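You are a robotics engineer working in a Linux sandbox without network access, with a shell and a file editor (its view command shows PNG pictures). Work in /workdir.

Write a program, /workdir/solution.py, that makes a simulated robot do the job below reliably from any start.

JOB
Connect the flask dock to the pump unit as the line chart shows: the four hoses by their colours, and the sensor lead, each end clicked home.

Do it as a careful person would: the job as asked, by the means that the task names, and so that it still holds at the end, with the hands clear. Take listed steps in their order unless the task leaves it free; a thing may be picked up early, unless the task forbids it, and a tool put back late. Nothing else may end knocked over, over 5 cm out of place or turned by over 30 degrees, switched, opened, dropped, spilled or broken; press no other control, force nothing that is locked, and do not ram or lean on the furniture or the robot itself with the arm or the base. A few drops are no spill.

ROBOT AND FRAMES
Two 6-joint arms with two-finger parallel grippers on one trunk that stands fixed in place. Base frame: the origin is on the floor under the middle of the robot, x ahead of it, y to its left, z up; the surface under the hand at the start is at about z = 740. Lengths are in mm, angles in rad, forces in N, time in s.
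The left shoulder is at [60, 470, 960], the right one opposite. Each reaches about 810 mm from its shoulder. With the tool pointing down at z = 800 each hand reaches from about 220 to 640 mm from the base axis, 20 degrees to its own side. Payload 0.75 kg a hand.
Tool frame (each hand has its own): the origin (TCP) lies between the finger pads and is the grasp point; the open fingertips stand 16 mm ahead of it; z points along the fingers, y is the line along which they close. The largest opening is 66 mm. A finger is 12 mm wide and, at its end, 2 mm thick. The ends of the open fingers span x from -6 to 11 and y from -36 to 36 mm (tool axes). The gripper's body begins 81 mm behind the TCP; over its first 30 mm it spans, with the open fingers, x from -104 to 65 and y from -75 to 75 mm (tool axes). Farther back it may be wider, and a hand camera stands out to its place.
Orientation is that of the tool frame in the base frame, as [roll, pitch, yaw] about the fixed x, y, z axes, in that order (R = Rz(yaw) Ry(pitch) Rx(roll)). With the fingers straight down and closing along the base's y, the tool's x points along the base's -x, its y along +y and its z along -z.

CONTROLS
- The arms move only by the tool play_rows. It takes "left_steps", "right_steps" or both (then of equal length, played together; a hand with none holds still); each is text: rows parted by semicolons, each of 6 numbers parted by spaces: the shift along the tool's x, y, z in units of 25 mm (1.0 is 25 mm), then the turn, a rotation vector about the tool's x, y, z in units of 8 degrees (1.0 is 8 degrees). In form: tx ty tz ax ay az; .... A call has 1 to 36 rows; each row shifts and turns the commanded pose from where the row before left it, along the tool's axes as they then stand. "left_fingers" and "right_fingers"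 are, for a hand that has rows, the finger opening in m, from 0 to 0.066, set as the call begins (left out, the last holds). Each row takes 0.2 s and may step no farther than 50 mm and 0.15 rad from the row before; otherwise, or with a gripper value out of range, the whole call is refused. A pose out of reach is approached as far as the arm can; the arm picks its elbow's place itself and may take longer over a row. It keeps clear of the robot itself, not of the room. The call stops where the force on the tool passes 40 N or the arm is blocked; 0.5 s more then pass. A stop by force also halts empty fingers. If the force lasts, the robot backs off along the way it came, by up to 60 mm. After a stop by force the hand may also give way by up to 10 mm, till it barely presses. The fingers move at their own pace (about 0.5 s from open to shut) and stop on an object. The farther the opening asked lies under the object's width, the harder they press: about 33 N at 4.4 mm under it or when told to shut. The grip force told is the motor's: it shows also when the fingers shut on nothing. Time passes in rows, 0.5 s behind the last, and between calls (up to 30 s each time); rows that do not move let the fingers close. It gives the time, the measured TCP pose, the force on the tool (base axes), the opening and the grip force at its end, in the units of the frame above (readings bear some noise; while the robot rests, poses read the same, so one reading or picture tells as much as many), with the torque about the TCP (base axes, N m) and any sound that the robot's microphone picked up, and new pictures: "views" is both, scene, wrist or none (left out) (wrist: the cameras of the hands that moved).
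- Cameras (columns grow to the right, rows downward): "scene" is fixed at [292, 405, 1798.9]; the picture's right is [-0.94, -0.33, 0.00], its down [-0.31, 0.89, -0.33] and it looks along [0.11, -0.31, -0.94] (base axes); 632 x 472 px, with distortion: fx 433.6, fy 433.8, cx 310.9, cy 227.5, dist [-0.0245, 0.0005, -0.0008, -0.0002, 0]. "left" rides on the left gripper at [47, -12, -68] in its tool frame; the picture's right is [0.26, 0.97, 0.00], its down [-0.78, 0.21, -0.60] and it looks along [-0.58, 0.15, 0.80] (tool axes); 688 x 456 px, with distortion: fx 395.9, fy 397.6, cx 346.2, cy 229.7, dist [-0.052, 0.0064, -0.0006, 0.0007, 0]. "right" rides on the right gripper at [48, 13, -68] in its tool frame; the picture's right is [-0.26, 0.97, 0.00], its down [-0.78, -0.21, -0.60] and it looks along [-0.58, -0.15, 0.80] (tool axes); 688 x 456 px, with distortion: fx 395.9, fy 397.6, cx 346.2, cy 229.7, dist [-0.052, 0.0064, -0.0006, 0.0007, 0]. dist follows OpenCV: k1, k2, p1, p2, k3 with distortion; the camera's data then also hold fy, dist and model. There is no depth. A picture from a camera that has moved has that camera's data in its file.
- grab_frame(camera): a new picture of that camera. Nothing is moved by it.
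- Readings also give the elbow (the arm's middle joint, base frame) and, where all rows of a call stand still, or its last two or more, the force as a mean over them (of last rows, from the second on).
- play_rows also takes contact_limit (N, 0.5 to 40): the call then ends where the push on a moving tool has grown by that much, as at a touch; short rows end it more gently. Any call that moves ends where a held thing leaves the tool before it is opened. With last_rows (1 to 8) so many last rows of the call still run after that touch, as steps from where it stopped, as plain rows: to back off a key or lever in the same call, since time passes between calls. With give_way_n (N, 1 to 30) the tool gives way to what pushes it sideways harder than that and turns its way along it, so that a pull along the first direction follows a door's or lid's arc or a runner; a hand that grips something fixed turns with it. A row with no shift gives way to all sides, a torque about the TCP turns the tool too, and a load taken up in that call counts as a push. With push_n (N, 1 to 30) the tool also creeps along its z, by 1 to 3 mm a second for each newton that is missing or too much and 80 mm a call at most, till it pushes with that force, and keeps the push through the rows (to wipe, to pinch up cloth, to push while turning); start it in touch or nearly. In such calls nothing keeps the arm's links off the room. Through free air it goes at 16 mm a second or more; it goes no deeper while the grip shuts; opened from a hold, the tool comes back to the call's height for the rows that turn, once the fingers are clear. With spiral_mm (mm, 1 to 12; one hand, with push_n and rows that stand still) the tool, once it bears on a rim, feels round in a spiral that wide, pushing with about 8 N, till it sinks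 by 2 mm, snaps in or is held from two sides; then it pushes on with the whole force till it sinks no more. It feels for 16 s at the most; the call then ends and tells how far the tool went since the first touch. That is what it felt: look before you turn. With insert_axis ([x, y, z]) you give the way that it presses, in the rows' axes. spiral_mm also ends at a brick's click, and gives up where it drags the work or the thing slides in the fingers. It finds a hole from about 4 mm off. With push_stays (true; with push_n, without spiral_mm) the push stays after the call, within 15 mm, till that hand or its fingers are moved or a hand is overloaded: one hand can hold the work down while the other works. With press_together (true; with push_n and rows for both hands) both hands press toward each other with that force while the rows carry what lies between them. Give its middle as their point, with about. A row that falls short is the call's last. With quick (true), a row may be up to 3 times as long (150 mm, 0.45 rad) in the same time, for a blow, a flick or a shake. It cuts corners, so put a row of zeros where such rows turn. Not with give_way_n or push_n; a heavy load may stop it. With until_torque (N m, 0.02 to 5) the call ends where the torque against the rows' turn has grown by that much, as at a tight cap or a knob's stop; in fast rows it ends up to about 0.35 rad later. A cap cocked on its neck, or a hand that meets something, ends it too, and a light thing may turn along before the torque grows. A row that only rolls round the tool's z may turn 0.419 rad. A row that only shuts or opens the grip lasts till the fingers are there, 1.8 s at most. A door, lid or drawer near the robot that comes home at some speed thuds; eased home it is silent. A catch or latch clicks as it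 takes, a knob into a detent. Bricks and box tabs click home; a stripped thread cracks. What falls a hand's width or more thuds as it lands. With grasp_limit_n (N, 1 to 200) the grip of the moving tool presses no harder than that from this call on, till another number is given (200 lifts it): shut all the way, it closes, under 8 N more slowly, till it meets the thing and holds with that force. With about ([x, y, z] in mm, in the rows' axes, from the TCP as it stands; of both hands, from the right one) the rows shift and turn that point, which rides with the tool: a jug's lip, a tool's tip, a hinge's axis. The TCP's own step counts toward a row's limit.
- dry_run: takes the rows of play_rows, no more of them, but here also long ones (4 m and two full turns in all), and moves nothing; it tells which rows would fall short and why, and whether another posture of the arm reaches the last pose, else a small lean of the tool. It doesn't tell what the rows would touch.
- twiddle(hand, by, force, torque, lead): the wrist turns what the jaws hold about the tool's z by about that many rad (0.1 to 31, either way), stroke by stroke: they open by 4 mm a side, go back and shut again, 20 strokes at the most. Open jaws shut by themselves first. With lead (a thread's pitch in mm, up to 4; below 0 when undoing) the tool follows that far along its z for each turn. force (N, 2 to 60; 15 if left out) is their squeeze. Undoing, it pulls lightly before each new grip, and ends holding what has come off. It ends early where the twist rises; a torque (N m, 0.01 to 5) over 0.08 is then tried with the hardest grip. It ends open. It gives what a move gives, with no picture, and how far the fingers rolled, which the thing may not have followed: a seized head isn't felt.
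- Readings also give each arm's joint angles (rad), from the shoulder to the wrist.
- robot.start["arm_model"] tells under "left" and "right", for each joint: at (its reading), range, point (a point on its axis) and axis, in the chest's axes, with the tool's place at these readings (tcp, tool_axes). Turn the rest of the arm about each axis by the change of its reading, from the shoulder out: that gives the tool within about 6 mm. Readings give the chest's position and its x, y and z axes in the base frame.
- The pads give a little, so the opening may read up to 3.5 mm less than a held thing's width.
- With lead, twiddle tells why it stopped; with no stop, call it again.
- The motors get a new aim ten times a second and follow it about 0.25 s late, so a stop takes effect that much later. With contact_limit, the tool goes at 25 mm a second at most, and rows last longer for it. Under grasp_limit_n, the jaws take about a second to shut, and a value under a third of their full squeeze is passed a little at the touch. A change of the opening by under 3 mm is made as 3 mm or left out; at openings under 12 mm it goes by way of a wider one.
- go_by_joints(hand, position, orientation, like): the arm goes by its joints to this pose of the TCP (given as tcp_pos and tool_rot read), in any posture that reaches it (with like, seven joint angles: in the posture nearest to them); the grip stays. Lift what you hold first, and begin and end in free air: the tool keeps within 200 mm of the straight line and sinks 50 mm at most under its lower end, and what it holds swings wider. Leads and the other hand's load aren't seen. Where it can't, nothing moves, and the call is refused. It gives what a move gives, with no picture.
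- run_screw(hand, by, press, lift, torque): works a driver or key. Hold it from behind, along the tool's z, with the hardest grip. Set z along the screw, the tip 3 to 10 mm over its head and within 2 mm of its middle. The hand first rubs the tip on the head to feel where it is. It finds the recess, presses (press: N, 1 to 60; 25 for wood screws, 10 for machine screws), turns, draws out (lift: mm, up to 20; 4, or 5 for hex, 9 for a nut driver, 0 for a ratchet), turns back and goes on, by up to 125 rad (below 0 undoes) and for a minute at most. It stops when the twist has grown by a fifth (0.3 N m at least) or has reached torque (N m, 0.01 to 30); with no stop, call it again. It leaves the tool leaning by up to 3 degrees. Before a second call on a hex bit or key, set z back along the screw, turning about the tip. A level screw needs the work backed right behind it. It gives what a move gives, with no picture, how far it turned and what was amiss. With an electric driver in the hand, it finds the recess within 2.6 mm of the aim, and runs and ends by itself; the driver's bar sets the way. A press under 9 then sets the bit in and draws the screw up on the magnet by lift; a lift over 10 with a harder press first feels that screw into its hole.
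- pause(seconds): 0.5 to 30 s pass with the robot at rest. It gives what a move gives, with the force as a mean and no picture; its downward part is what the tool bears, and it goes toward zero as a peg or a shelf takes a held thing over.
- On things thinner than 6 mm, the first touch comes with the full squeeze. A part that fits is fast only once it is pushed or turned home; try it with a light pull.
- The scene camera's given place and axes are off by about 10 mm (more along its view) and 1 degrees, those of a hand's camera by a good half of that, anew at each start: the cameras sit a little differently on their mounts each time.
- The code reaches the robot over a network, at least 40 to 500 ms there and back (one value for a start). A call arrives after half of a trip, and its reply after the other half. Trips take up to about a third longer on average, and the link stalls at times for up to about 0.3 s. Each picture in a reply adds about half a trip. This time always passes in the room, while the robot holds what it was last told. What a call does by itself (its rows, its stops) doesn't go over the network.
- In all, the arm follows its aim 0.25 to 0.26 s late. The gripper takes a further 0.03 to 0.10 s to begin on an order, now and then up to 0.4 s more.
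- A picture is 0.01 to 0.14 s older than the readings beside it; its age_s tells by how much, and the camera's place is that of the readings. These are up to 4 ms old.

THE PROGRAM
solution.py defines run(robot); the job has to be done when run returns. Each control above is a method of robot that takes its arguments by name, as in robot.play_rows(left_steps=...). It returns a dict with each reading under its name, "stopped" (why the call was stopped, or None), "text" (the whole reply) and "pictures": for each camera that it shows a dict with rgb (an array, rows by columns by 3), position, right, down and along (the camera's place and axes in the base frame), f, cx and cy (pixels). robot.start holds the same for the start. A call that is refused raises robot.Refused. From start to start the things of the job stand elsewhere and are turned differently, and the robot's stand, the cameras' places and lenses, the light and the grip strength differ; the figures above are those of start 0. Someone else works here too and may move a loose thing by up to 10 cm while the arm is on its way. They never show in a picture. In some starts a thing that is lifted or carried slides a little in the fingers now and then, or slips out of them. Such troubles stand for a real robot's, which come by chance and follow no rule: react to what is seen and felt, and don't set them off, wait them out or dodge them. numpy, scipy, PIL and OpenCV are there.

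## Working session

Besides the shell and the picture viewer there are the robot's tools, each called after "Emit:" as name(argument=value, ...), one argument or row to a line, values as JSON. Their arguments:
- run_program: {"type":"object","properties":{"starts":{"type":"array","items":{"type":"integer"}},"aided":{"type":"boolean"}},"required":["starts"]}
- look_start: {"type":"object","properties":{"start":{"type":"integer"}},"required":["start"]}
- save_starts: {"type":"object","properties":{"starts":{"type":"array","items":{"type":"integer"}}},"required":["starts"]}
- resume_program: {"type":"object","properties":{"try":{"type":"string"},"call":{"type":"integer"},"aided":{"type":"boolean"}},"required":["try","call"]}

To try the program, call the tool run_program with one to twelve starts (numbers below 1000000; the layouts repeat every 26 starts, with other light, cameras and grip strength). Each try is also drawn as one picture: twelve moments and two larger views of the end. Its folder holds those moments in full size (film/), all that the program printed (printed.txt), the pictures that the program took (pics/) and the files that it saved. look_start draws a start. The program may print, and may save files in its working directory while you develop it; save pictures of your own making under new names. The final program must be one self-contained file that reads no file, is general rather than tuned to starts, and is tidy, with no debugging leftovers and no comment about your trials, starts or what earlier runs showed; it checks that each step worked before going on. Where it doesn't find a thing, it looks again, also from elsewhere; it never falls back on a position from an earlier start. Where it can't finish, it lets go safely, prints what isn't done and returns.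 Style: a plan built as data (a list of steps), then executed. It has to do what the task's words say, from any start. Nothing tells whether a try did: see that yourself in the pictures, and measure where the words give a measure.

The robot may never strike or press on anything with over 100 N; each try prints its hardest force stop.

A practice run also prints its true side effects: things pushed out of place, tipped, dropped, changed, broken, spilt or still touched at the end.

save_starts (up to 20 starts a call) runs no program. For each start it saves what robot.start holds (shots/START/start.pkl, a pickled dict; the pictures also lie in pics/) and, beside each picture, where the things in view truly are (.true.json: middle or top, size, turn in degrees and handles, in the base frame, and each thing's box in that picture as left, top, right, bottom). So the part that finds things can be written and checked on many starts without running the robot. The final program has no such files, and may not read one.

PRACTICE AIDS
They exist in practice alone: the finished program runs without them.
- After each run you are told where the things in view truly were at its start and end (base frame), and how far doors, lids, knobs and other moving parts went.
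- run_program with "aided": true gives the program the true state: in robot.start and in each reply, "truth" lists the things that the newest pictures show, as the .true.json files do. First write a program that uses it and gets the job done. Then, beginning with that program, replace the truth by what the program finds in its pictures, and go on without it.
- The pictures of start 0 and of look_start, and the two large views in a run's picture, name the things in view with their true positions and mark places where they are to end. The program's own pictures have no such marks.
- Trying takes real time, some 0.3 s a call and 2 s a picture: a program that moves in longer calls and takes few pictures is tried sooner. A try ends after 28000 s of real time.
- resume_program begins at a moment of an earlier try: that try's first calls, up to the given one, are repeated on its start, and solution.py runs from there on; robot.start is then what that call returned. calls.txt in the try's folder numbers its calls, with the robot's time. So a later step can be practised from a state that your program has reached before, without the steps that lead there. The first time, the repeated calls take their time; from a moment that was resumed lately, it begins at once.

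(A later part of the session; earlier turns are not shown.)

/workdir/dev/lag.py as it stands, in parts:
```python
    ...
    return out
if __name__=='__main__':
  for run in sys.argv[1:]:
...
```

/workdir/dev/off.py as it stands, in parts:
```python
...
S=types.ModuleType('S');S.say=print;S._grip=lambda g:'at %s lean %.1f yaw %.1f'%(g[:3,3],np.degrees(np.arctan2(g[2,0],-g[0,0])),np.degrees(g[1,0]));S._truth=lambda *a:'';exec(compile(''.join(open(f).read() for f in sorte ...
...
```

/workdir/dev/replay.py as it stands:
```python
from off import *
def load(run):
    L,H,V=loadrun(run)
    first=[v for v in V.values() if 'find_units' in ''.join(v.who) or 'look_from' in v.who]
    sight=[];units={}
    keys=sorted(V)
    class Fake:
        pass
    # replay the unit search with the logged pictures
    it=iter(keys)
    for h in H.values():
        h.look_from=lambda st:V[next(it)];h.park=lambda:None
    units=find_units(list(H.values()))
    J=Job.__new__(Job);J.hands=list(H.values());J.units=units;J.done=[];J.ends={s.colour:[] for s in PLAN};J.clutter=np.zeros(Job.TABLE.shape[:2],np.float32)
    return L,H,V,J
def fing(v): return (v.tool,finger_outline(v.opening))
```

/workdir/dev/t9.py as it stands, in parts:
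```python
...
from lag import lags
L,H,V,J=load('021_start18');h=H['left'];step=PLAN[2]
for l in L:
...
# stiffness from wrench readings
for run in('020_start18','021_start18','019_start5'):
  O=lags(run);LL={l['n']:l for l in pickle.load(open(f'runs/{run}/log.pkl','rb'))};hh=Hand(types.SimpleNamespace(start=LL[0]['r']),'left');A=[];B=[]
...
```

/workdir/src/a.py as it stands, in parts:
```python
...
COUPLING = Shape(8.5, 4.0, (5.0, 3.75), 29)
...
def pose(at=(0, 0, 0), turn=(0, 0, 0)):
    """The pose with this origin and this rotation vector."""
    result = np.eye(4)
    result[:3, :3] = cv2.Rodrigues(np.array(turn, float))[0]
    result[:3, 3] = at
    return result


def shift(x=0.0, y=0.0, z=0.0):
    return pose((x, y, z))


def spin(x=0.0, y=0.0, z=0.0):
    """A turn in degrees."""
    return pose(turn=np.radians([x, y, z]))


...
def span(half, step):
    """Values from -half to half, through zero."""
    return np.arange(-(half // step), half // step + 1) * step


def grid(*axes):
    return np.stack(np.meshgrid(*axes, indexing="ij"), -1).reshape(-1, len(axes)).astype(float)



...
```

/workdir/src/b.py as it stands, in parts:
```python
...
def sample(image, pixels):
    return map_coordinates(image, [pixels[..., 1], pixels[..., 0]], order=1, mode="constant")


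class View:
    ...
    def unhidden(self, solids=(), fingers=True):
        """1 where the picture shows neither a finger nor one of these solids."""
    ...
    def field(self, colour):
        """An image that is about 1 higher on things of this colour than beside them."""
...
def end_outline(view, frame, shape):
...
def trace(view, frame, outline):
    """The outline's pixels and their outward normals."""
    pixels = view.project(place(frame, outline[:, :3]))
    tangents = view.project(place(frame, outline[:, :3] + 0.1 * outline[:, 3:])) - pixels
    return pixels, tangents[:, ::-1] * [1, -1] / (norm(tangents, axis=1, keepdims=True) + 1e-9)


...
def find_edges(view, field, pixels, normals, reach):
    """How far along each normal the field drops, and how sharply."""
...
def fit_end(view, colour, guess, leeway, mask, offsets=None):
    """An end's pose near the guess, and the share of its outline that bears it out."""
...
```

View /workdir/view/m.png

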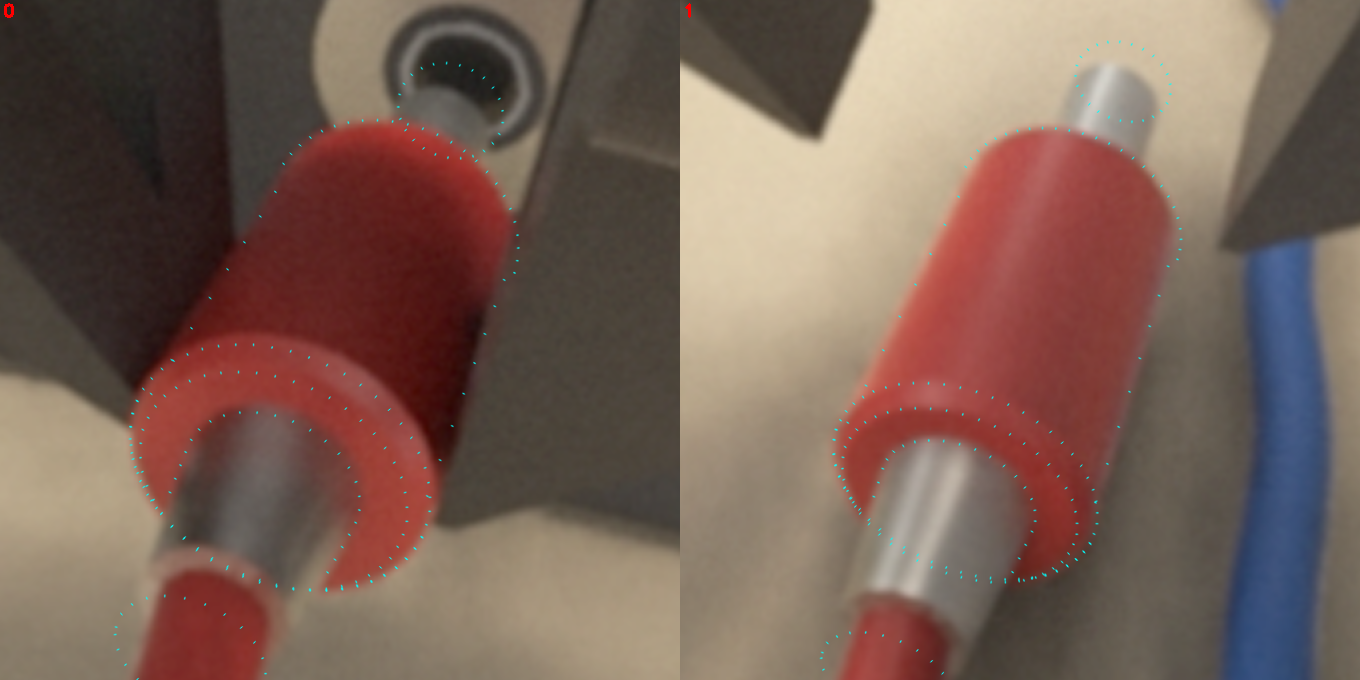

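```bash
cd /workdir; cat > dev/t10.py <<'E'
from replay import *
import re
from scipy.optimize import least_squares
def hovers(run,maxn=840):
    L,H,V,J=load(run);out=[];n=None;col=None
    for line in open(f'runs/{run}/out.txt'):
        if line.startswith('STEP'): col=line.split()[1]
        m=re.match(r'(\d+) PIC',line)
        if m: n=int(m[1])
        m=re.match(r'   hover \[(.*?)\] (-?\d+) .*TRUE \[(.*?)\] tilt (\d+)',line)
        if m and n<maxn and m[4]=='90':
            v=V[n];t=np.array(m[3].split(','),float);g=pose(t+[0,0,.4])@spin(z=float(m[2]))@shift(x=-2)
            fr,s=fit_end(v,col,g,[5,5,4,.01,3,6],v.unhidden(),grid(span(4,1),span(4,1),span(4,1)))
            if s>.8: out.append((v,col,fr,t))
    return out
if __name__=='__main__':
    D=hovers('020_start18')+hovers('021_start18');print(len(D));D=D[:16]
    for half,fer in((13,5),(14,5),(14,5.3),(14.5,5.3),(15,5.3)):
        S.HALF_SLEEVE=half;S.COUPLING=S.COUPLING._replace(tail=(fer,4));R=[]
        for v,col,fr,t in D:
            f,s=fit_end(v,col,fr,[5,5,4,.01,10,6],v.unhidden());ol=end_outline(v,f,S.COUPLING);px,nr=trace(v,f,ol);g,d=find_edges(v,v.field(col),px,nr,2);ok=(d>.3)&(sample(v.unhidden(),px)>.99)
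            r=np.hypot(ol[:,1],ol[:,2]);parts=[ok&(ol[:,0]>11)&(abs(ol[:,3])<.8),ok&(ol[:,0]<-11)&(r>7)&(abs(ol[:,3])<.8),ok&(r<6),ok&(abs(ol[:,3])>.8)&(r>7)]
            R.append([np.degrees(f[2,0]),f[2,3]-748.5,(t-f[:3,3])@f[:3,0],np.sqrt(np.mean(g[ok]**2))]+[np.mean(g[p]) if p.any() else 0 for p in parts])
        np.set_printoptions(precision=2);print(half,fer,np.mean(R,0),np.std(R,0)[:3])
E
python3 dev/t10.py
```

```text
41
13 5 [ 4.21  2.62  2.18  0.69 -0.35  0.07  0.33  0.05] [1.28 0.88 0.76]
14 5 [ 0.57 -0.23  0.36  0.53 -0.17 -0.27  0.17  0.58] [0.62 0.36 0.47]
14 5.3 [ 1.49 -0.55  0.13  0.67 -0.17 -0.27  0.55  0.64] [0.72 0.49 0.47]
14.5 5.3 [-0.3  -1.56 -0.59  0.66 -0.09 -0.51  0.46  0.73] [1.58 1.49 1.13]
15 5.3 [-2.3  -1.92 -0.86  0.71 -0.07 -0.72  0.38  0.81] [2.63 2.78 2.33]
```

```bash
cd /workdir && ls && wc -l src/*.py && cat build.sh && cat src/a.py
```

```text
__pycache__
build.sh
dev
pics
runs
shots
so
solution.py
src
src_old1
start0
stats.py
view
  118 src/a.py
  282 src/b.py
  169 src/c.py
  134 src/d.py
  310 src/e.py
 1013 total
#!/bin/sh
# usage: build.sh [final | extra dev files]
cd /workdir
if [ "$1" = final ]; then cat src/[a-z].py | grep -v '# DEV$' > solution.py; else cat src/[a-z].py "$@" dev/wrap.py > solution.py; fi
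python3 -m py_compile solution.py && wc -l solution.py
"""Connect the flask dock to the pump unit: four hoses and the sensor lead.

Lengths are in mm. Poses are 4 x 4 matrices, in the base frame unless said otherwise.
An "end" is a hose coupling or the sensor plug. Its frame lies in the middle of its
sleeve, with x toward its tip. A socket's frame lies in its mouth, with x into the unit.
"""
from collections import namedtuple
from copy import copy
from itertools import product

import cv2
import numpy as np
from scipy.ndimage import map_coordinates, maximum_filter
from scipy.optimize import least_squares
from scipy.spatial.transform import Rotation

# --------------------------------------------------------------------------- the job

Step = namedtuple("Step", "colour unit socket")
PLAN = [
    Step("green", "dock", "HIGHLAND"),
    Step("yellow", "dock", "VALLEY"),
    Step("red", "dock", "HOUSE"),
    Step("blue", "dock", "FILTER"),
    Step("red", "pump", "TAP 1"),
    Step("green", "pump", "TAP 2"),
    Step("blue", "pump", "TAP 3"),
    Step("yellow", "pump", "TAP 4"),
    Step("black", "pump", "SENSOR"),
]

# A unit's frame is that of its leftmost socket; sockets and side walls are given by their y.
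Unit = namedtuple("Unit", "sockets left right")
UNITS = {
    "dock": Unit({"FILTER": 0, "HOUSE": -54, "VALLEY": -108, "HIGHLAND": -162}, 41, -236),
    "pump": Unit({"TAP 1": 0, "TAP 2": -54, "TAP 3": -108, "TAP 4": -162, "SENSOR": -218.7}, 41, -251),
}
TABLE_Z = 740
SOCKET_Z = 785
FACE_TOP, FACE_FOOT = 48, -42.7         # the edges of a unit's face, from its sockets
RING_RADII = 12.4, 6.5                  # the brass ring round a socket

# The radii of an end's sleeve, pin and conical tail, and the distance from its frame to its tip.
Shape = namedtuple("Shape", "radius pin tail tip")
COUPLING = Shape(8.5, 4.0, (5.0, 3.75), 29)
PLUG = Shape(7.0, 2.5, (4.25, 2.75), 23)
HALF_SLEEVE = 13


def shape_of(colour):
    return PLUG if colour == "black" else COUPLING


class Trouble(Exception):
    """A step went wrong in a way that a fresh look and another attempt may mend."""


# -------------------------------------------------------------------------- geometry

def pose(at=(0, 0, 0), turn=(0, 0, 0)):
    """The pose with this origin and this rotation vector."""
    result = np.eye(4)
    result[:3, :3] = cv2.Rodrigues(np.array(turn, float))[0]
    result[:3, 3] = at
    return result


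def shift(x=0.0, y=0.0, z=0.0):
    return pose((x, y, z))


def spin(x=0.0, y=0.0, z=0.0):
    """A turn in degrees."""
    return pose(turn=np.radians([x, y, z]))


inverse = np.linalg.inv
norm = np.linalg.norm


def place(frame, points):
    return np.asarray(points) @ frame[:3, :3].T + frame[:3, 3]


def between(first, second):
    """Shift and rotation vector from one pose to another, along the first one's axes."""
    step = inverse(first) @ second
    return np.r_[step[:3, 3], Rotation.from_matrix(step[:3, :3]).as_rotvec()]


def heading(frame):
    return np.degrees(np.arctan2(frame[1, 0], frame[0, 0]))


def leaning(lean, roll=0.0):
    """Tool axes with the fingers down and, by lean, ahead; all of it rolled about x."""
    return spin(x=roll) @ spin(y=180 - lean)


def circle(x, radius, count=32):
    """A circle round the x axis."""
    angles = np.linspace(0, 2 * np.pi, count, endpoint=False)
    return np.c_[np.full(count, x), radius * np.cos(angles), radius * np.sin(angles)]


def span(half, step):
    """Values from -half to half, through zero."""
    return np.arange(-(half // step), half // step + 1) * step


def grid(*axes):
    return np.stack(np.meshgrid(*axes, indexing="ij"), -1).reshape(-1, len(axes)).astype(float)



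def box(xs, ys, zs):
    """The corners of a box with these limits."""
    return grid(xs, ys, zs)
```

```bash
cd /workdir && cat src/b.py
```

```text
# ---------------------------------------------------------------------------- seeing

def finger(opening, side):
    """Corners of one finger in the tool frame, by level from the tip back:
    front inner, back inner, back outer and front outer."""
    corners = np.array([
        [[-3.0, 0.0, 19.3], [6.8, 0.0, 19.3], [6.8, 2.2, 19.3], [-3.0, 2.2, 19.3]],
        [[-18.9, 4.4, -25], [15.8, 4.4, -25], [15.8, 21.3, -25], [-18.9, 21.3, -25]],
        [[-26.0, 6.4, -45], [20.0, 6.4, -45], [20.0, 28.0, -40], [-26.0, 28.0, -40]],
    ])
    return (corners + [0, opening / 2, 0]) * [1, side, 1]


def sample(image, pixels):
    return map_coordinates(image, [pixels[..., 1], pixels[..., 0]], order=1, mode="constant")


class View:
    """A picture of a hand's camera, freed of distortion, with the pose it was taken from."""

    def __init__(self, hand, picture):
        self.hand, self.joints, self.opening = hand, hand.joints, hand.opening
        self.lens = np.array([[picture["f"], 0, picture["cx"]], [0, picture["fy"], picture["cy"]], [0, 0, 1]])
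        self.rgb = cv2.undistort(picture["rgb"], self.lens, np.array(picture["dist"])).astype(np.float32)

    @property
    def tool(self):
        return self.hand.tool_at(self.joints)

    @property
    def camera(self):
        return self.tool @ self.hand.mount

    def project(self, points):
        seen = place(inverse(self.camera), points) @ self.lens.T
        return seen[..., :2] / np.maximum(seen[..., 2:], 1)

    def hull(self, points):
        return cv2.convexHull(np.round(self.project(points.reshape(-1, 3))).astype(np.int32))

    def unhidden(self, solids=(), fingers=True):
        """1 where the picture shows neither a finger nor one of these solids."""
        mask = np.ones(self.rgb.shape[:2], np.float32)
        solids = list(solids)
        for side in (1, -1) if fingers else ():
            corners = place(self.tool, finger(self.opening, side))
            solids += [corners[:2], corners[1:]]
        for solid in solids:
            cv2.fillConvexPoly(mask, self.hull(solid), 0)
        return cv2.erode(mask, np.ones((5, 5), np.uint8), borderValue=0)

    def field(self, colour):
        """An image that is about 1 higher on things of this colour than beside them."""
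        red, green, blue = cv2.split(cv2.GaussianBlur(self.rgb, (0, 0), 0.8))
        if colour == "brass":
            return 1.5 * np.log(np.maximum(1.5 * red - 0.7 * blue, 0) + 15)
        if colour == "black":
            bright = np.log(np.maximum(np.maximum(red, green), blue) + 15)
            return np.float32(np.percentile(bright, 80)) - bright
        high, low = {
            "red": (red, 1.25 * np.maximum(green, blue)),
            "green": (green, np.maximum(red, blue)),
            "blue": (blue, 1.1 * np.maximum(red, green)),
            "yellow": (np.minimum(red, green), 1.5 * blue),
        }[colour]
        gain = 2 if colour == "yellow" else 4
        return np.clip(gain * (high - low) / (high + low + 25), 0, 1)

    def shade(self, colour):
        """An image that is 1 on things of this colour and 0 on the table."""
        return np.clip(2 * self.field(colour) - 1, 0, 1) if colour == "black" else self.field(colour)


def along(corners, spacing=1.5):
    """Points and directions along a polyline."""
    corners = np.asarray(corners, float)
    legs = np.diff(corners, axis=0)
    lengths = norm(legs, axis=1)
    marks = np.r_[0, np.cumsum(lengths)]
    steps = np.arange(spacing / 2, marks[-1], spacing)
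    leg = np.searchsorted(marks, steps) - 1
    directions = legs[leg] / lengths[leg, None]
    return np.c_[corners[leg] + directions * (steps - marks[leg])[:, None], directions]


def loop(corners, spacing=1.5):
    return along(np.vstack([corners, corners[:1]]), spacing)


# An outline is a list of points with directions, in its thing's frame. Seen from the
# camera it runs clockwise round the side on which the field is high.

def finger_outline(opening):
    parts = []
    for side in (1, -1):
        tip, upper, _ = finger(opening, side)
        for edge in ([upper[0], tip[0], tip[1]], [tip[2], upper[2]]):
            parts.append(along(edge[::side]))
    return np.vstack(parts)


def face_outline(unit):
    outer, inner = RING_RADII
    parts = [along([[0, unit.left - 8, FACE_FOOT], [0, unit.right + 8, FACE_FOOT]], 3)]
    for y in unit.sockets.values():
        parts += [loop(circle(0, outer, 64) + [0, y, 0]), loop(circle(0, inner, 64)[::-1] + [0, y, 0])]
    return np.vstack(parts)


def end_outline(view, frame, shape):
    def silhouette(*rims):
        points = np.vstack([circle(x, radius, 48) for x, radius in rims])
        pixels = view.project(place(frame, points)).astype(np.float32)
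        return loop(points[cv2.convexHull(pixels, returnPoints=False).ravel()], 1), cv2.convexHull(pixels)

    def depth(outline, hull):
        pixels = view.project(place(frame, outline[:, :3]))
        return np.array([cv2.pointPolygonTest(hull, tuple(pixel), True) for pixel in pixels])

    sleeve, sleeve_hull = silhouette(*[(side * (HALF_SLEEVE - cut), shape.radius - 1 + cut)
                                       for side in (1, -1) for cut in (0, 1)])
    from_behind = place(inverse(frame), view.camera[:3, 3])[0] < 0
    if from_behind:
        stub, stub_hull = silhouette((-HALF_SLEEVE, shape.tail[0]), (-HALF_SLEEVE - 12, shape.tail[1]))
    else:
        stub, stub_hull = silhouette((HALF_SLEEVE, shape.pin), (shape.tip, shape.pin))
    sleeve = sleeve[depth(sleeve, stub_hull) < -1]
    # The glossy flanks mirror what lies beside them, so they look narrower and count for less.
    flank = np.abs(sleeve[:, 3]) > 0.8
    parts = [sleeve[~flank], sleeve[flank][::3] * [1, 0.94, 0.94, 1, 1, 1]]
    if shape is not PLUG:
        parts.append(stub[depth(stub, sleeve_hull) > 2] * [1, 1, 1, -1, -1, -1])
    elif from_behind:
        parts.append(stub[(depth(stub, sleeve_hull) < -1) & (np.abs(stub[:, 3]) > 0.8)][::2])
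    return np.vstack(parts)


def trace(view, frame, outline):
    """The outline's pixels and their outward normals."""
    pixels = view.project(place(frame, outline[:, :3]))
    tangents = view.project(place(frame, outline[:, :3] + 0.1 * outline[:, 3:])) - pixels
    return pixels, tangents[:, ::-1] * [1, -1] / (norm(tangents, axis=1, keepdims=True) + 1e-9)


def best_offset(view, field, mask, frame, outline, offsets):
    """The frame moved by that one of the offsets at which the outline has most contrast."""
    _, normals = trace(view, frame, outline)
    pixels = view.project(place(frame, outline[:, :3] + offsets[:, None]))
    smooth = cv2.GaussianBlur(field, (0, 0), 1.2)
    contrast = sample(smooth, pixels - 3 * normals) - sample(smooth, pixels + 3 * normals)
    seen = np.minimum(sample(mask, pixels - 3 * normals), sample(mask, pixels + 3 * normals))
    return frame @ pose(offsets[(np.clip(contrast, -0.6, 0.6) * seen).sum(1).argmax()])


def find_edges(view, field, pixels, normals, reach):
    """How far along each normal the field drops, and how sharply."""
    steps = np.arange(-reach - 3, reach + 3.1, 0.5)
    lines = pixels[:, None] + steps[:, None] * normals[:, None]
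    values = sample(field, lines)
    drops = (values[:, :-8] - values[:, 8:])[:, 2:-2]
    best = (drops * np.exp(-0.5 * (steps[6:-6] / reach) ** 2)).argmax(1)
    colours = np.stack([sample(view.rgb[..., channel], lines) for channel in range(3)], -1)
    slopes = norm(colours[:, 2:] - colours[:, :-2], axis=-1) ** 2
    rows, window = np.arange(len(pixels)), best[:, None] + 5 + np.arange(-4, 5)
    weights = slopes[rows[:, None], window] + 1e-6
    return (weights * steps[1:-1][window]).sum(1) / weights.sum(1), drops[rows, best]


def fit(view, field, mask, outline, guess, leeway, prior=None):
    """Fit a thing's pose to the edges in a picture, starting from the guess.

    leeway tells how far it may lie from the prior, in mm and degrees about its own axes.
    Returns the pose and, for each point of the outline that is in sight, whether it sits on an edge."""
    prior = guess if prior is None else prior
    scale = np.r_[leeway[:3], np.radians(leeway[3:])]
    state = between(prior, guess) / scale

    def frame_at(values):
        return prior @ pose(*(values * scale).reshape(2, 3))

    for reach in (7, 5, 3, 2, 2):
        pixels, normals = trace(view, frame_at(state), outline)
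        seen = sample(mask, pixels) > 0.99
        gaps, drops = find_edges(view, field, pixels, normals, reach)
        slopes = np.stack([((trace(view, frame_at(state + 0.01 * axis), outline)[0] - pixels) * normals).sum(1)
                           for axis in np.eye(6)], 1) / 0.01
        step, misfit = np.zeros(6), gaps
        for _ in range(5):
            weights = seen * np.clip(drops / 0.4 - 0.25, 0, 1) / (1 + (2.5 * misfit / reach) ** 2) ** 2
            step = np.linalg.solve(slopes.T * weights @ slopes + np.eye(6), slopes.T * weights @ gaps - state)
            misfit = gaps - slopes @ step
        state = state + step
    return frame_at(state), ((np.abs(misfit) < 1.5) & (drops > 0.2))[seen]


def calibrate(hand, views):
    """Find where the camera truly sits on the hand, from the outline of the open fingers."""
    view = copy(views[0])
    view.rgb = np.mean([each.rgb for each in views], axis=0)
    field, mask, outline = view.field("black"), view.unhidden(fingers=False), finger_outline(view.opening)
    offsets = grid(span(20, 1.5), span(20, 1.5), span(33, 3)) @ hand.mount[:3, :3].T
    guess = best_offset(view, field, mask, view.tool, outline, offsets)
    tool, hits = fit(view, field, mask, outline, guess, [10, 10, 10, 0.5, 0.5, 0.5])
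    if hits.mean() > 0.7:
        hand.mount = inverse(tool) @ view.camera
    return hits.mean() > 0.7


def peaks(scores, least, apart):
    """Indices of the local maxima that reach this score, the best first."""
    found = np.argwhere((scores >= least) & (scores == maximum_filter(scores, apart)))
    return sorted(map(tuple, found), key=lambda index: -scores[index])


def find_rings(view):
    """The places of the brass rings that the picture shows."""
    field, mask, eye = view.field("brass"), view.unhidden(), view.camera[:3, 3]
    radii = np.hypot(*np.mgrid[-16:17, -16:17])
    ring = cv2.GaussianBlur(np.float32((radii < RING_RADII[0]) & (radii > RING_RADII[1])), (0, 0), 1)
    rings = []
    for x in eye[0] + np.arange(140, 380, 12):
        wall = grid([x], eye[1] + span(300, 1), SOCKET_Z + span(30, 1)).reshape(601, 61, 3)
        pixels = view.project(wall)
        scores = cv2.matchTemplate(sample(field, pixels), ring, cv2.TM_CCOEFF_NORMED)
        scores *= cv2.erode(sample(mask, pixels), np.ones((21, 21)))[16:-16, 16:-16]
        for row, column in peaks(scores, 0.6, 15):
            ray = wall[row + 16, column + 16] - eye
            rings.append(eye + ray * (SOCKET_Z - eye[2]) / ray[2])
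    return rings


def rows_of_rings(rings):
    """Merge the sightings of each ring and part the rings into rows, from left to right."""
    if not rings:
        return []
    rings = np.array(sorted(rings, key=lambda ring: -ring[1]))
    rings = rings[np.abs(rings[:, 0] - np.median(rings[:, 0])) < 30]
    groups = np.split(rings, np.flatnonzero(np.diff(rings[:, 1]) < -20) + 1)
    rings = np.array([np.median(group, axis=0) for group in groups])
    return np.split(rings, np.flatnonzero(np.diff(rings[:, 1]) < -130) + 1)


def fit_end(view, colour, guess, leeway, mask, offsets=None):
    """An end's pose near the guess, and the share of its outline that bears it out."""
    field, shape = view.field(colour), shape_of(colour)
    frame = guess
    if offsets is not None:
        frame = best_offset(view, field, mask, frame, end_outline(view, frame, shape), offsets)
    for _ in range(2):
        outline = end_outline(view, frame, shape)
        frame, hits = fit(view, field, mask, outline, frame, leeway, guess)
    return frame, hits.sum() / len(outline)


def find_ends(view, colour, mask):
    """The ends of this colour that lie on the table, the clearest first."""
    shape, eye = shape_of(colour), view.camera[:3, 3]
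    shade = view.shade(colour)
    table = grid(np.arange(160, 680, 2), eye[1] + span(400, 2), [TABLE_Z + shape.radius]).reshape(260, 401, 3)
    blobs = cv2.GaussianBlur(sample(shade * mask, view.project(table)), (0, 0), 2.5)

    inner, outer = shape.radius - 2.5, shape.radius + 4.5
    probes = [(1.0, grid(span(10, 5), [-inner, 0, inner], [0])),
              (0.5, grid([-28, -31, -34], [0], [-1])),
              (-0.7, grid([-22, -17, -8, 0, 8, 17, 22], [-outer, outer], [0])),
              (-0.5, grid([23, 27, 31], [-3, 0, 3], [0]))]
    trials = np.array([pose((x, y, 0), (0, 0, turn))
                       for x, y, turn in grid(span(6, 2), span(6, 2), np.radians(np.arange(0, 360, 10)))])
    ends = []
    for index in peaks(blobs, 0.5, 13)[:12]:
        frames = pose(table[index]) @ trials
        merits = 0
        for weight, points in probes:
            pixels = view.project(points @ frames[:, :3, :3].transpose(0, 2, 1) + frames[:, None, :3, 3])
            merits = merits + weight * sample(shade, pixels).mean(1)
        if merits.max() > 0.7:
            frame, support = fit_end(view, colour, frames[merits.argmax()], [5, 5, 4, 0.01, 3, 8], mask)
            if support > (0.8 if shape is PLUG else 0.55):
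                ends.append((merits.max() + support, frame))
    return [frame for _, frame in sorted(ends, key=lambda end: -end[0])]
```

```bash
cd /workdir && cat src/c.py
```

```text
# ------------------------------------------------------------------------------ arms

def camera_pose(picture):
    axes = np.transpose([picture["right"], picture["down"], picture["along"]])
    return pose(picture["position"], Rotation.from_matrix(axes).as_rotvec())


class Hand:
    """One arm: moves it to poses in spite of its soft joints, and takes its pictures.

    joints (as read) and aim (as commanded) are the robot's own angles. The true ones are
    larger by offsets, and tool and all goals are true poses."""

    JOINTS = [0, 1, 3, 4, 5, 6]
    FRICTION = np.array([3, 16, 7, 3, 4, 4]) / 1000            # rad that a joint trails its aim
    OFFSET_SPREAD = np.array([20, 15, 15, 40, 40, 40]) / 1000  # rad that a joint's reading may be off
    LINK, STRETCH = 303, 575                                 # upper arm or forearm; shoulder to wrist at most

    def __init__(self, robot, name):
        self.robot, self.name = robot, name
        self.side = 1 if name == "left" else -1
        model = robot.start["arm_model"][name]
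        chest = np.array(robot.start["chest position"])
        self.zero = np.array(model["at"])[self.JOINTS]
        self.pivots = np.array(model["point"])[self.JOINTS] + chest
        self.axes = np.array(model["axis"])[self.JOINTS]
        self.axes /= norm(self.axes, axis=1, keepdims=True)
        self.zero_tool = pose(model["tcp"] + chest,
                              Rotation.from_matrix(np.transpose(model["tool_axes"])).as_rotvec())
        self.wrist = place(inverse(self.zero_tool), self.pivots[4])
        self.offsets, self.sag = np.zeros(6), np.zeros(6)
        self.read(robot.start)
        self.aim = self.joints
        self.mount = self.told_mount = inverse(self.tool) @ camera_pose(robot.start["pictures"][name])

    def forward(self, joints):
        """The tool's pose at these joint angles, and its Jacobian."""
        frame, axes, pivots = np.eye(4), [], []
        for axis, pivot, angle in zip(self.axes, self.pivots, joints - self.zero):
            axes.append(frame[:3, :3] @ axis)
            pivots.append(place(frame, pivot))
            link = pose(turn=axis * angle)
            link[:3, 3] = pivot - link[:3, :3] @ pivot
            frame = frame @ link
        tool = frame @ self.zero_tool
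        return tool, np.vstack([np.cross(axes, tool[:3, 3] - pivots).T, np.transpose(axes)])

    def solve(self, tool, joints):
        """The joint angles, near the given ones, that put the tool at this pose."""
        for _ in range(25):
            reached, jacobian = self.forward(joints)
            error = (between(reached, tool).reshape(2, 3) @ reached[:3, :3].T).ravel()
            if np.abs(error).max() < 1e-4:
                return joints
            joints = joints + np.clip(np.linalg.lstsq(jacobian, error, rcond=None)[0], -0.2, 0.2)
        raise Trouble(f"a pose is beyond the {self.name} arm's reach")

    def tool_at(self, joints):
        return self.forward(joints + self.offsets)[0]

    @property
    def tool(self):
        return self.tool_at(self.joints)

    def at_ease(self, tool):
        """Whether the arm reaches this pose with elbow and wrist bent and the hand not turned round."""
        line = place(tool, self.wrist) - self.pivots[1]
        if norm(line) > self.STRETCH:
            return False
        slope = np.arcsin(line[2] / norm(line)) - np.arccos(norm(line) / (2 * self.LINK))
        forearm = pose(turn=(0, 0, np.arctan2(line[1], line[0]))) @ pose(turn=(0, -slope, 0))
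        seen = tool[:3, :3].T @ forearm[:3, :3]
        return seen[2, 2] < -0.15 and seen[0, 0] < 0.9 * norm(seen[:2, 0])

    def refine(self, told):
        """Adjust the joint angles to the tool's pose as the robot tells it."""
        reached, jacobian = self.forward(self.joints)
        error = (between(reached, told).reshape(2, 3) @ reached[:3, :3].T).ravel()
        weighted = jacobian.T * np.repeat([1, 4e4], 3)
        self.joints = self.joints + np.linalg.solve(weighted @ jacobian + np.eye(6), weighted @ error)

    def read(self, reply):
        own = {key[len(self.name) + 1:]: value for key, value in reply.items() if key.startswith(self.name)}
        self.joints = np.array(own["joint angles"])[self.JOINTS]
        self.refine(pose(own["tcp_pos"], Rotation.from_euler("xyz", own["tool_rot"]).as_rotvec()))
        self.opening = own["opening"]
        self.force = np.array(own["ft_force"])
        self.stopped = reply.get("stopped")
        self.heard = str(reply.get("heard", ""))

    def rows(self, aims):
        """The rows that lead from the present aim through these joint angles."""
        poses = [self.forward(aim)[0] for aim in [self.aim, *aims]]
        steps = [between(a, b) / np.repeat([25, np.radians(8)], 3) for a, b in zip(poses, poses[1:])]
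        return {self.name + "_steps": "; ".join(" ".join(f"{value:.4f}" for value in step) for step in steps)}

    def play(self, aims, opening=None, **options):
        if opening is not None:
            options[self.name + "_fingers"] = opening / 1000
        self.read(self.robot.play_rows(**self.rows(aims), **options))
        self.aim = self.joints if self.stopped else aims[-1]

    def set_fingers(self, opening):
        for _ in range(2):
            self.play([self.aim] * 3, opening)
            if not self.stopped:
                return

    def path(self, goals):
        """The joint angles along straight lines through these poses."""
        tool, path = self.tool, [self.joints]
        for goal in goals:
            way = between(tool, goal)
            count = int(np.ceil(max(norm(way[:3]) / 30, norm(way[3:]) / 0.09, 0.1)))
            for part in np.arange(1, count + 1) / count:
                ahead = tool @ pose(way[:3] * part, way[3:] * part)
                path.append(self.solve(ahead, path[-1] + self.offsets) - self.offsets)
            tool = goal

    def can_go(self, *goals):
        try:
            path = self.path(goals)
        except Trouble:
            return False
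        reply = self.robot.dry_run(**self.rows(path[::-1][::len(path) // 30 + 1][::-1]))
        return not any("fall short" in key for key in reply)

    def go(self, *goals, opening=None):
        """Move through these poses, aiming each joint ahead by what its friction takes."""
        path = self.path(goals)
        lead, sense, aims = np.clip(self.aim - self.joints, -0.03, 0.03), np.zeros(6), []
        for last, joints in zip(path, path[1:]):
            moves = np.abs(joints - last) > 0.001
            sense = np.where(moves, np.sign(joints - last), sense)
            lead = np.where(moves, sense * self.FRICTION + self.sag, lead)
            if not aims:
                count = int(np.abs(last + lead - self.aim).max() / 0.05) + 1
                aims += list(np.linspace(self.aim, last + lead, count + 1)[1:])
            aims.append(joints + lead)
        aims.append(aims[-1])
        for first in range(0, len(aims), 36):
            self.play(aims[first:first + 36], opening)
            if self.stopped:
                raise Trouble(f"the {self.name} hand {self.stopped}")
        if norm(self.tool[:3, 3] - goals[-1][:3, 3]) > 25:
            raise Trouble(f"the {self.name} hand fell short")
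        if norm(self.force) < 10:
            slid = (self.joints - path[-2]) * sense > 0.003
            self.sag += 0.6 * slid * np.clip(path[-1] - self.joints, -0.01, 0.01)

    def settle(self, goal, within):
        for _ in range(3):
            self.go(goal)
            if norm(self.tool[:3, 3] - goal[:3, 3]) < within:
                return

    def look(self):
        picture = self.robot.grab_frame(camera=self.name)["pictures"][self.name]
        self.refine(camera_pose(picture) @ inverse(self.told_mount))
        return View(self, picture)

    def look_from(self, station):
        self.go(station, opening=66)
        return self.look()

    def park(self):
        self.go(shift(300, self.side * 400, 1050) @ leaning(-20), opening=66)
```

```bash
cd /workdir && cat src/d.py
```

```text
# ------------------------------------------------------------- the units and the room

def find_units(hands):
    """Find both units by their rings, and calibrate the cameras and the arms on the way."""
    sightings, units = [], {}
    for hand, name in zip(hands, UNITS):
        for x, turn in ((320, 25), (280, 0), (370, 10), (300, -15)):
            views = [hand.look_from(shift(x, hand.side * y, 925) @ spin(z=-hand.side * turn) @ leaning(-2))
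                     for y in (0, 125, 250, 375, 500)]
            if hand.mount is hand.told_mount and not calibrate(hand, views):
                continue
            rings = [find_rings(view) for view in views]
            rows = rows_of_rings(sum(rings, []))[::hand.side]
            if rows and len(rows[0]) == len(UNITS[name].sockets):
                units[name] = pose(np.mean(rows[0] - sockets_of(name), axis=0))
                sightings += zip(views, rings)
                break
        else:
            raise Trouble(f"the {name} is not to be seen")
        middle = units[name] @ shift(y=-90)
        for turn, lean, roll in ((30, 10, 0), (0, 23, 20), (-45, 0, 0)):
            station = (middle @ spin(z=hand.side * turn) @ shift(x=-130, z=90)
                       @ leaning(lean, -hand.side * roll))
            if hand.at_ease(station):
                view = hand.look_from(station)
                sightings.append((view, find_rings(view)))
        hand.park()
    return calibrate_arms(hands, units, sightings)


def sockets_of(name):
    return grid([0], list(UNITS[name].sockets.values()), [0])


def calibrate_arms(hands, guesses, sightings):
    """Find the joints' offsets and the units' poses that make all sightings of rings agree."""
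    rays = [(view, place(inverse(view.camera), rings)) for view, rings in sightings if rings]

    def adopt(values):
        for hand, offsets in zip(hands, values[:12].reshape(2, 6)):
            hand.offsets = offsets * Hand.OFFSET_SPREAD
        return {name: guess @ shift(30 * x, 30 * y) @ spin(z=turn)
                for (name, guess), (x, y, turn) in zip(guesses.items(), values[12:].reshape(2, 3))}

    def misses(values):
        sockets = np.vstack([place(frame, sockets_of(name)) for name, frame in adopt(values).items()])
        parts = [values]
        for view, rings in rays:
            seen = place(inverse(view.camera), sockets)
            gaps = seen[:, :2] - rings[:, None, :2] / rings[:, None, 2:] * seen[:, 2:]
            parts.append(gaps[np.arange(len(rings)), norm(gaps, axis=2).argmin(1)].ravel())
        return np.concatenate(parts)

    values = np.zeros(18)
    for scale in (12, 3):
        values = least_squares(misses, values, loss="cauchy", f_scale=scale, ftol=1e-4).x
    return adopt(values)


def edges(corners, count=6):
    """Points spread over a solid with two quadrangles for its ends."""
    first, second = np.reshape(corners, (2, 4, 3))
    parts = np.linspace(0, 1, count)[:, None, None]
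    levels = first + parts * (second - first)
    return (levels + parts[..., None] * (np.roll(levels, 1, axis=1) - levels)).reshape(-1, 3)


def gripper(opening):
    """Points on the gripper, in the tool frame, and the room that each of them needs."""
    fingers = [edges(finger(opening, side)[level:level + 2]) for side in (1, -1) for level in (0, 1)]
    bodies = [grid(span(30, 15), span(80, 10), [-72, -105]),    # the fingers' rail
              grid([45, 65], span(35, 7), [-70, -100]),         # the cameras
              grid([-104, -120], span(21, 7), [-95, -140])]
    points = np.vstack(fingers + bodies)
    return points, np.interp(points[:, 2], [-72, 19], [8, 0])


def distances(points, frame, corners):
    """How far the points lie outside a box; inside it, less than zero."""
    local = place(inverse(frame), points)
    beyond = np.maximum(corners[0] - local, local - corners[-1])
    return norm(np.maximum(beyond, 0), axis=1) + np.minimum(beyond.max(1), 0)


def end_solids(frame, shape):
    """Solids that hold an end and the start of its hose."""
    parts = ((-HALF_SLEEVE, HALF_SLEEVE, shape.radius + 0.5), (0, shape.tip, 4.5), (-45, 0, 6))
    return [place(frame, np.vstack([circle(back, radius), circle(front, radius)])) for back, front, radius in parts]


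# -------------------------------------------------------------------------- grasping

# A grip is the held end's pose in the tool frame. A grasp comes at a lying end from
# above, rolled about the end's axis by roll degrees.
Grasp = namedtuple("Grasp", "hand grip roll")


def grip_for(shape, lean, roll=0, flip=0):
    """The grip that comes of shutting the fingers with their tips on the table."""
    tool = spin(z=flip) @ leaning(lean) @ shift(x=-1, z=-12)
    tips = np.vstack([finger(2 * shape.radius, side)[0] for side in (1, -1)])
    lowest = place(spin(x=roll) @ tool, tips)[:, 2].min()
    return inverse(tool) @ shift(z=(lowest + shape.radius) / np.cos(np.radians(roll)))


def is_firm(grip):
    """Whether the fingertips reach past the sleeve's axis, about its middle."""
    x, _, z = place(inverse(grip), finger(0, 1)[0, 0])
    return z < 0 and -1 < x < 13


def tool_for(end, grip, roll, height=0):
    """The tool's pose that has the end in this grip, or at a height over it."""
    return end @ spin(x=roll) @ shift(z=height) @ inverse(grip)


def loose(shape):
    """The opening at which the fingers pass round a sleeve."""
    return 2 * shape.radius + 8


def holds(hand, shape):
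    return -3.5 < hand.opening - 2 * shape.radius < 0.8


def measure_grip(view, colour, grip, search=2):
    """The grip as the picture shows it."""
    offsets = grid(span(2 * search, 1), [0], span(search, 1))
    end, support = fit_end(view, colour, view.tool @ grip, [4, 0.3, 4, 0.01, 6, 1], view.unhidden(), offsets)
    say('   grip', _grip(inverse(view.tool) @ end), 'support %.2f' % support)  # DEV
    if support < 0.25:
        raise Trouble("the end is not to be made out in the fingers")
    return inverse(view.tool) @ end
```

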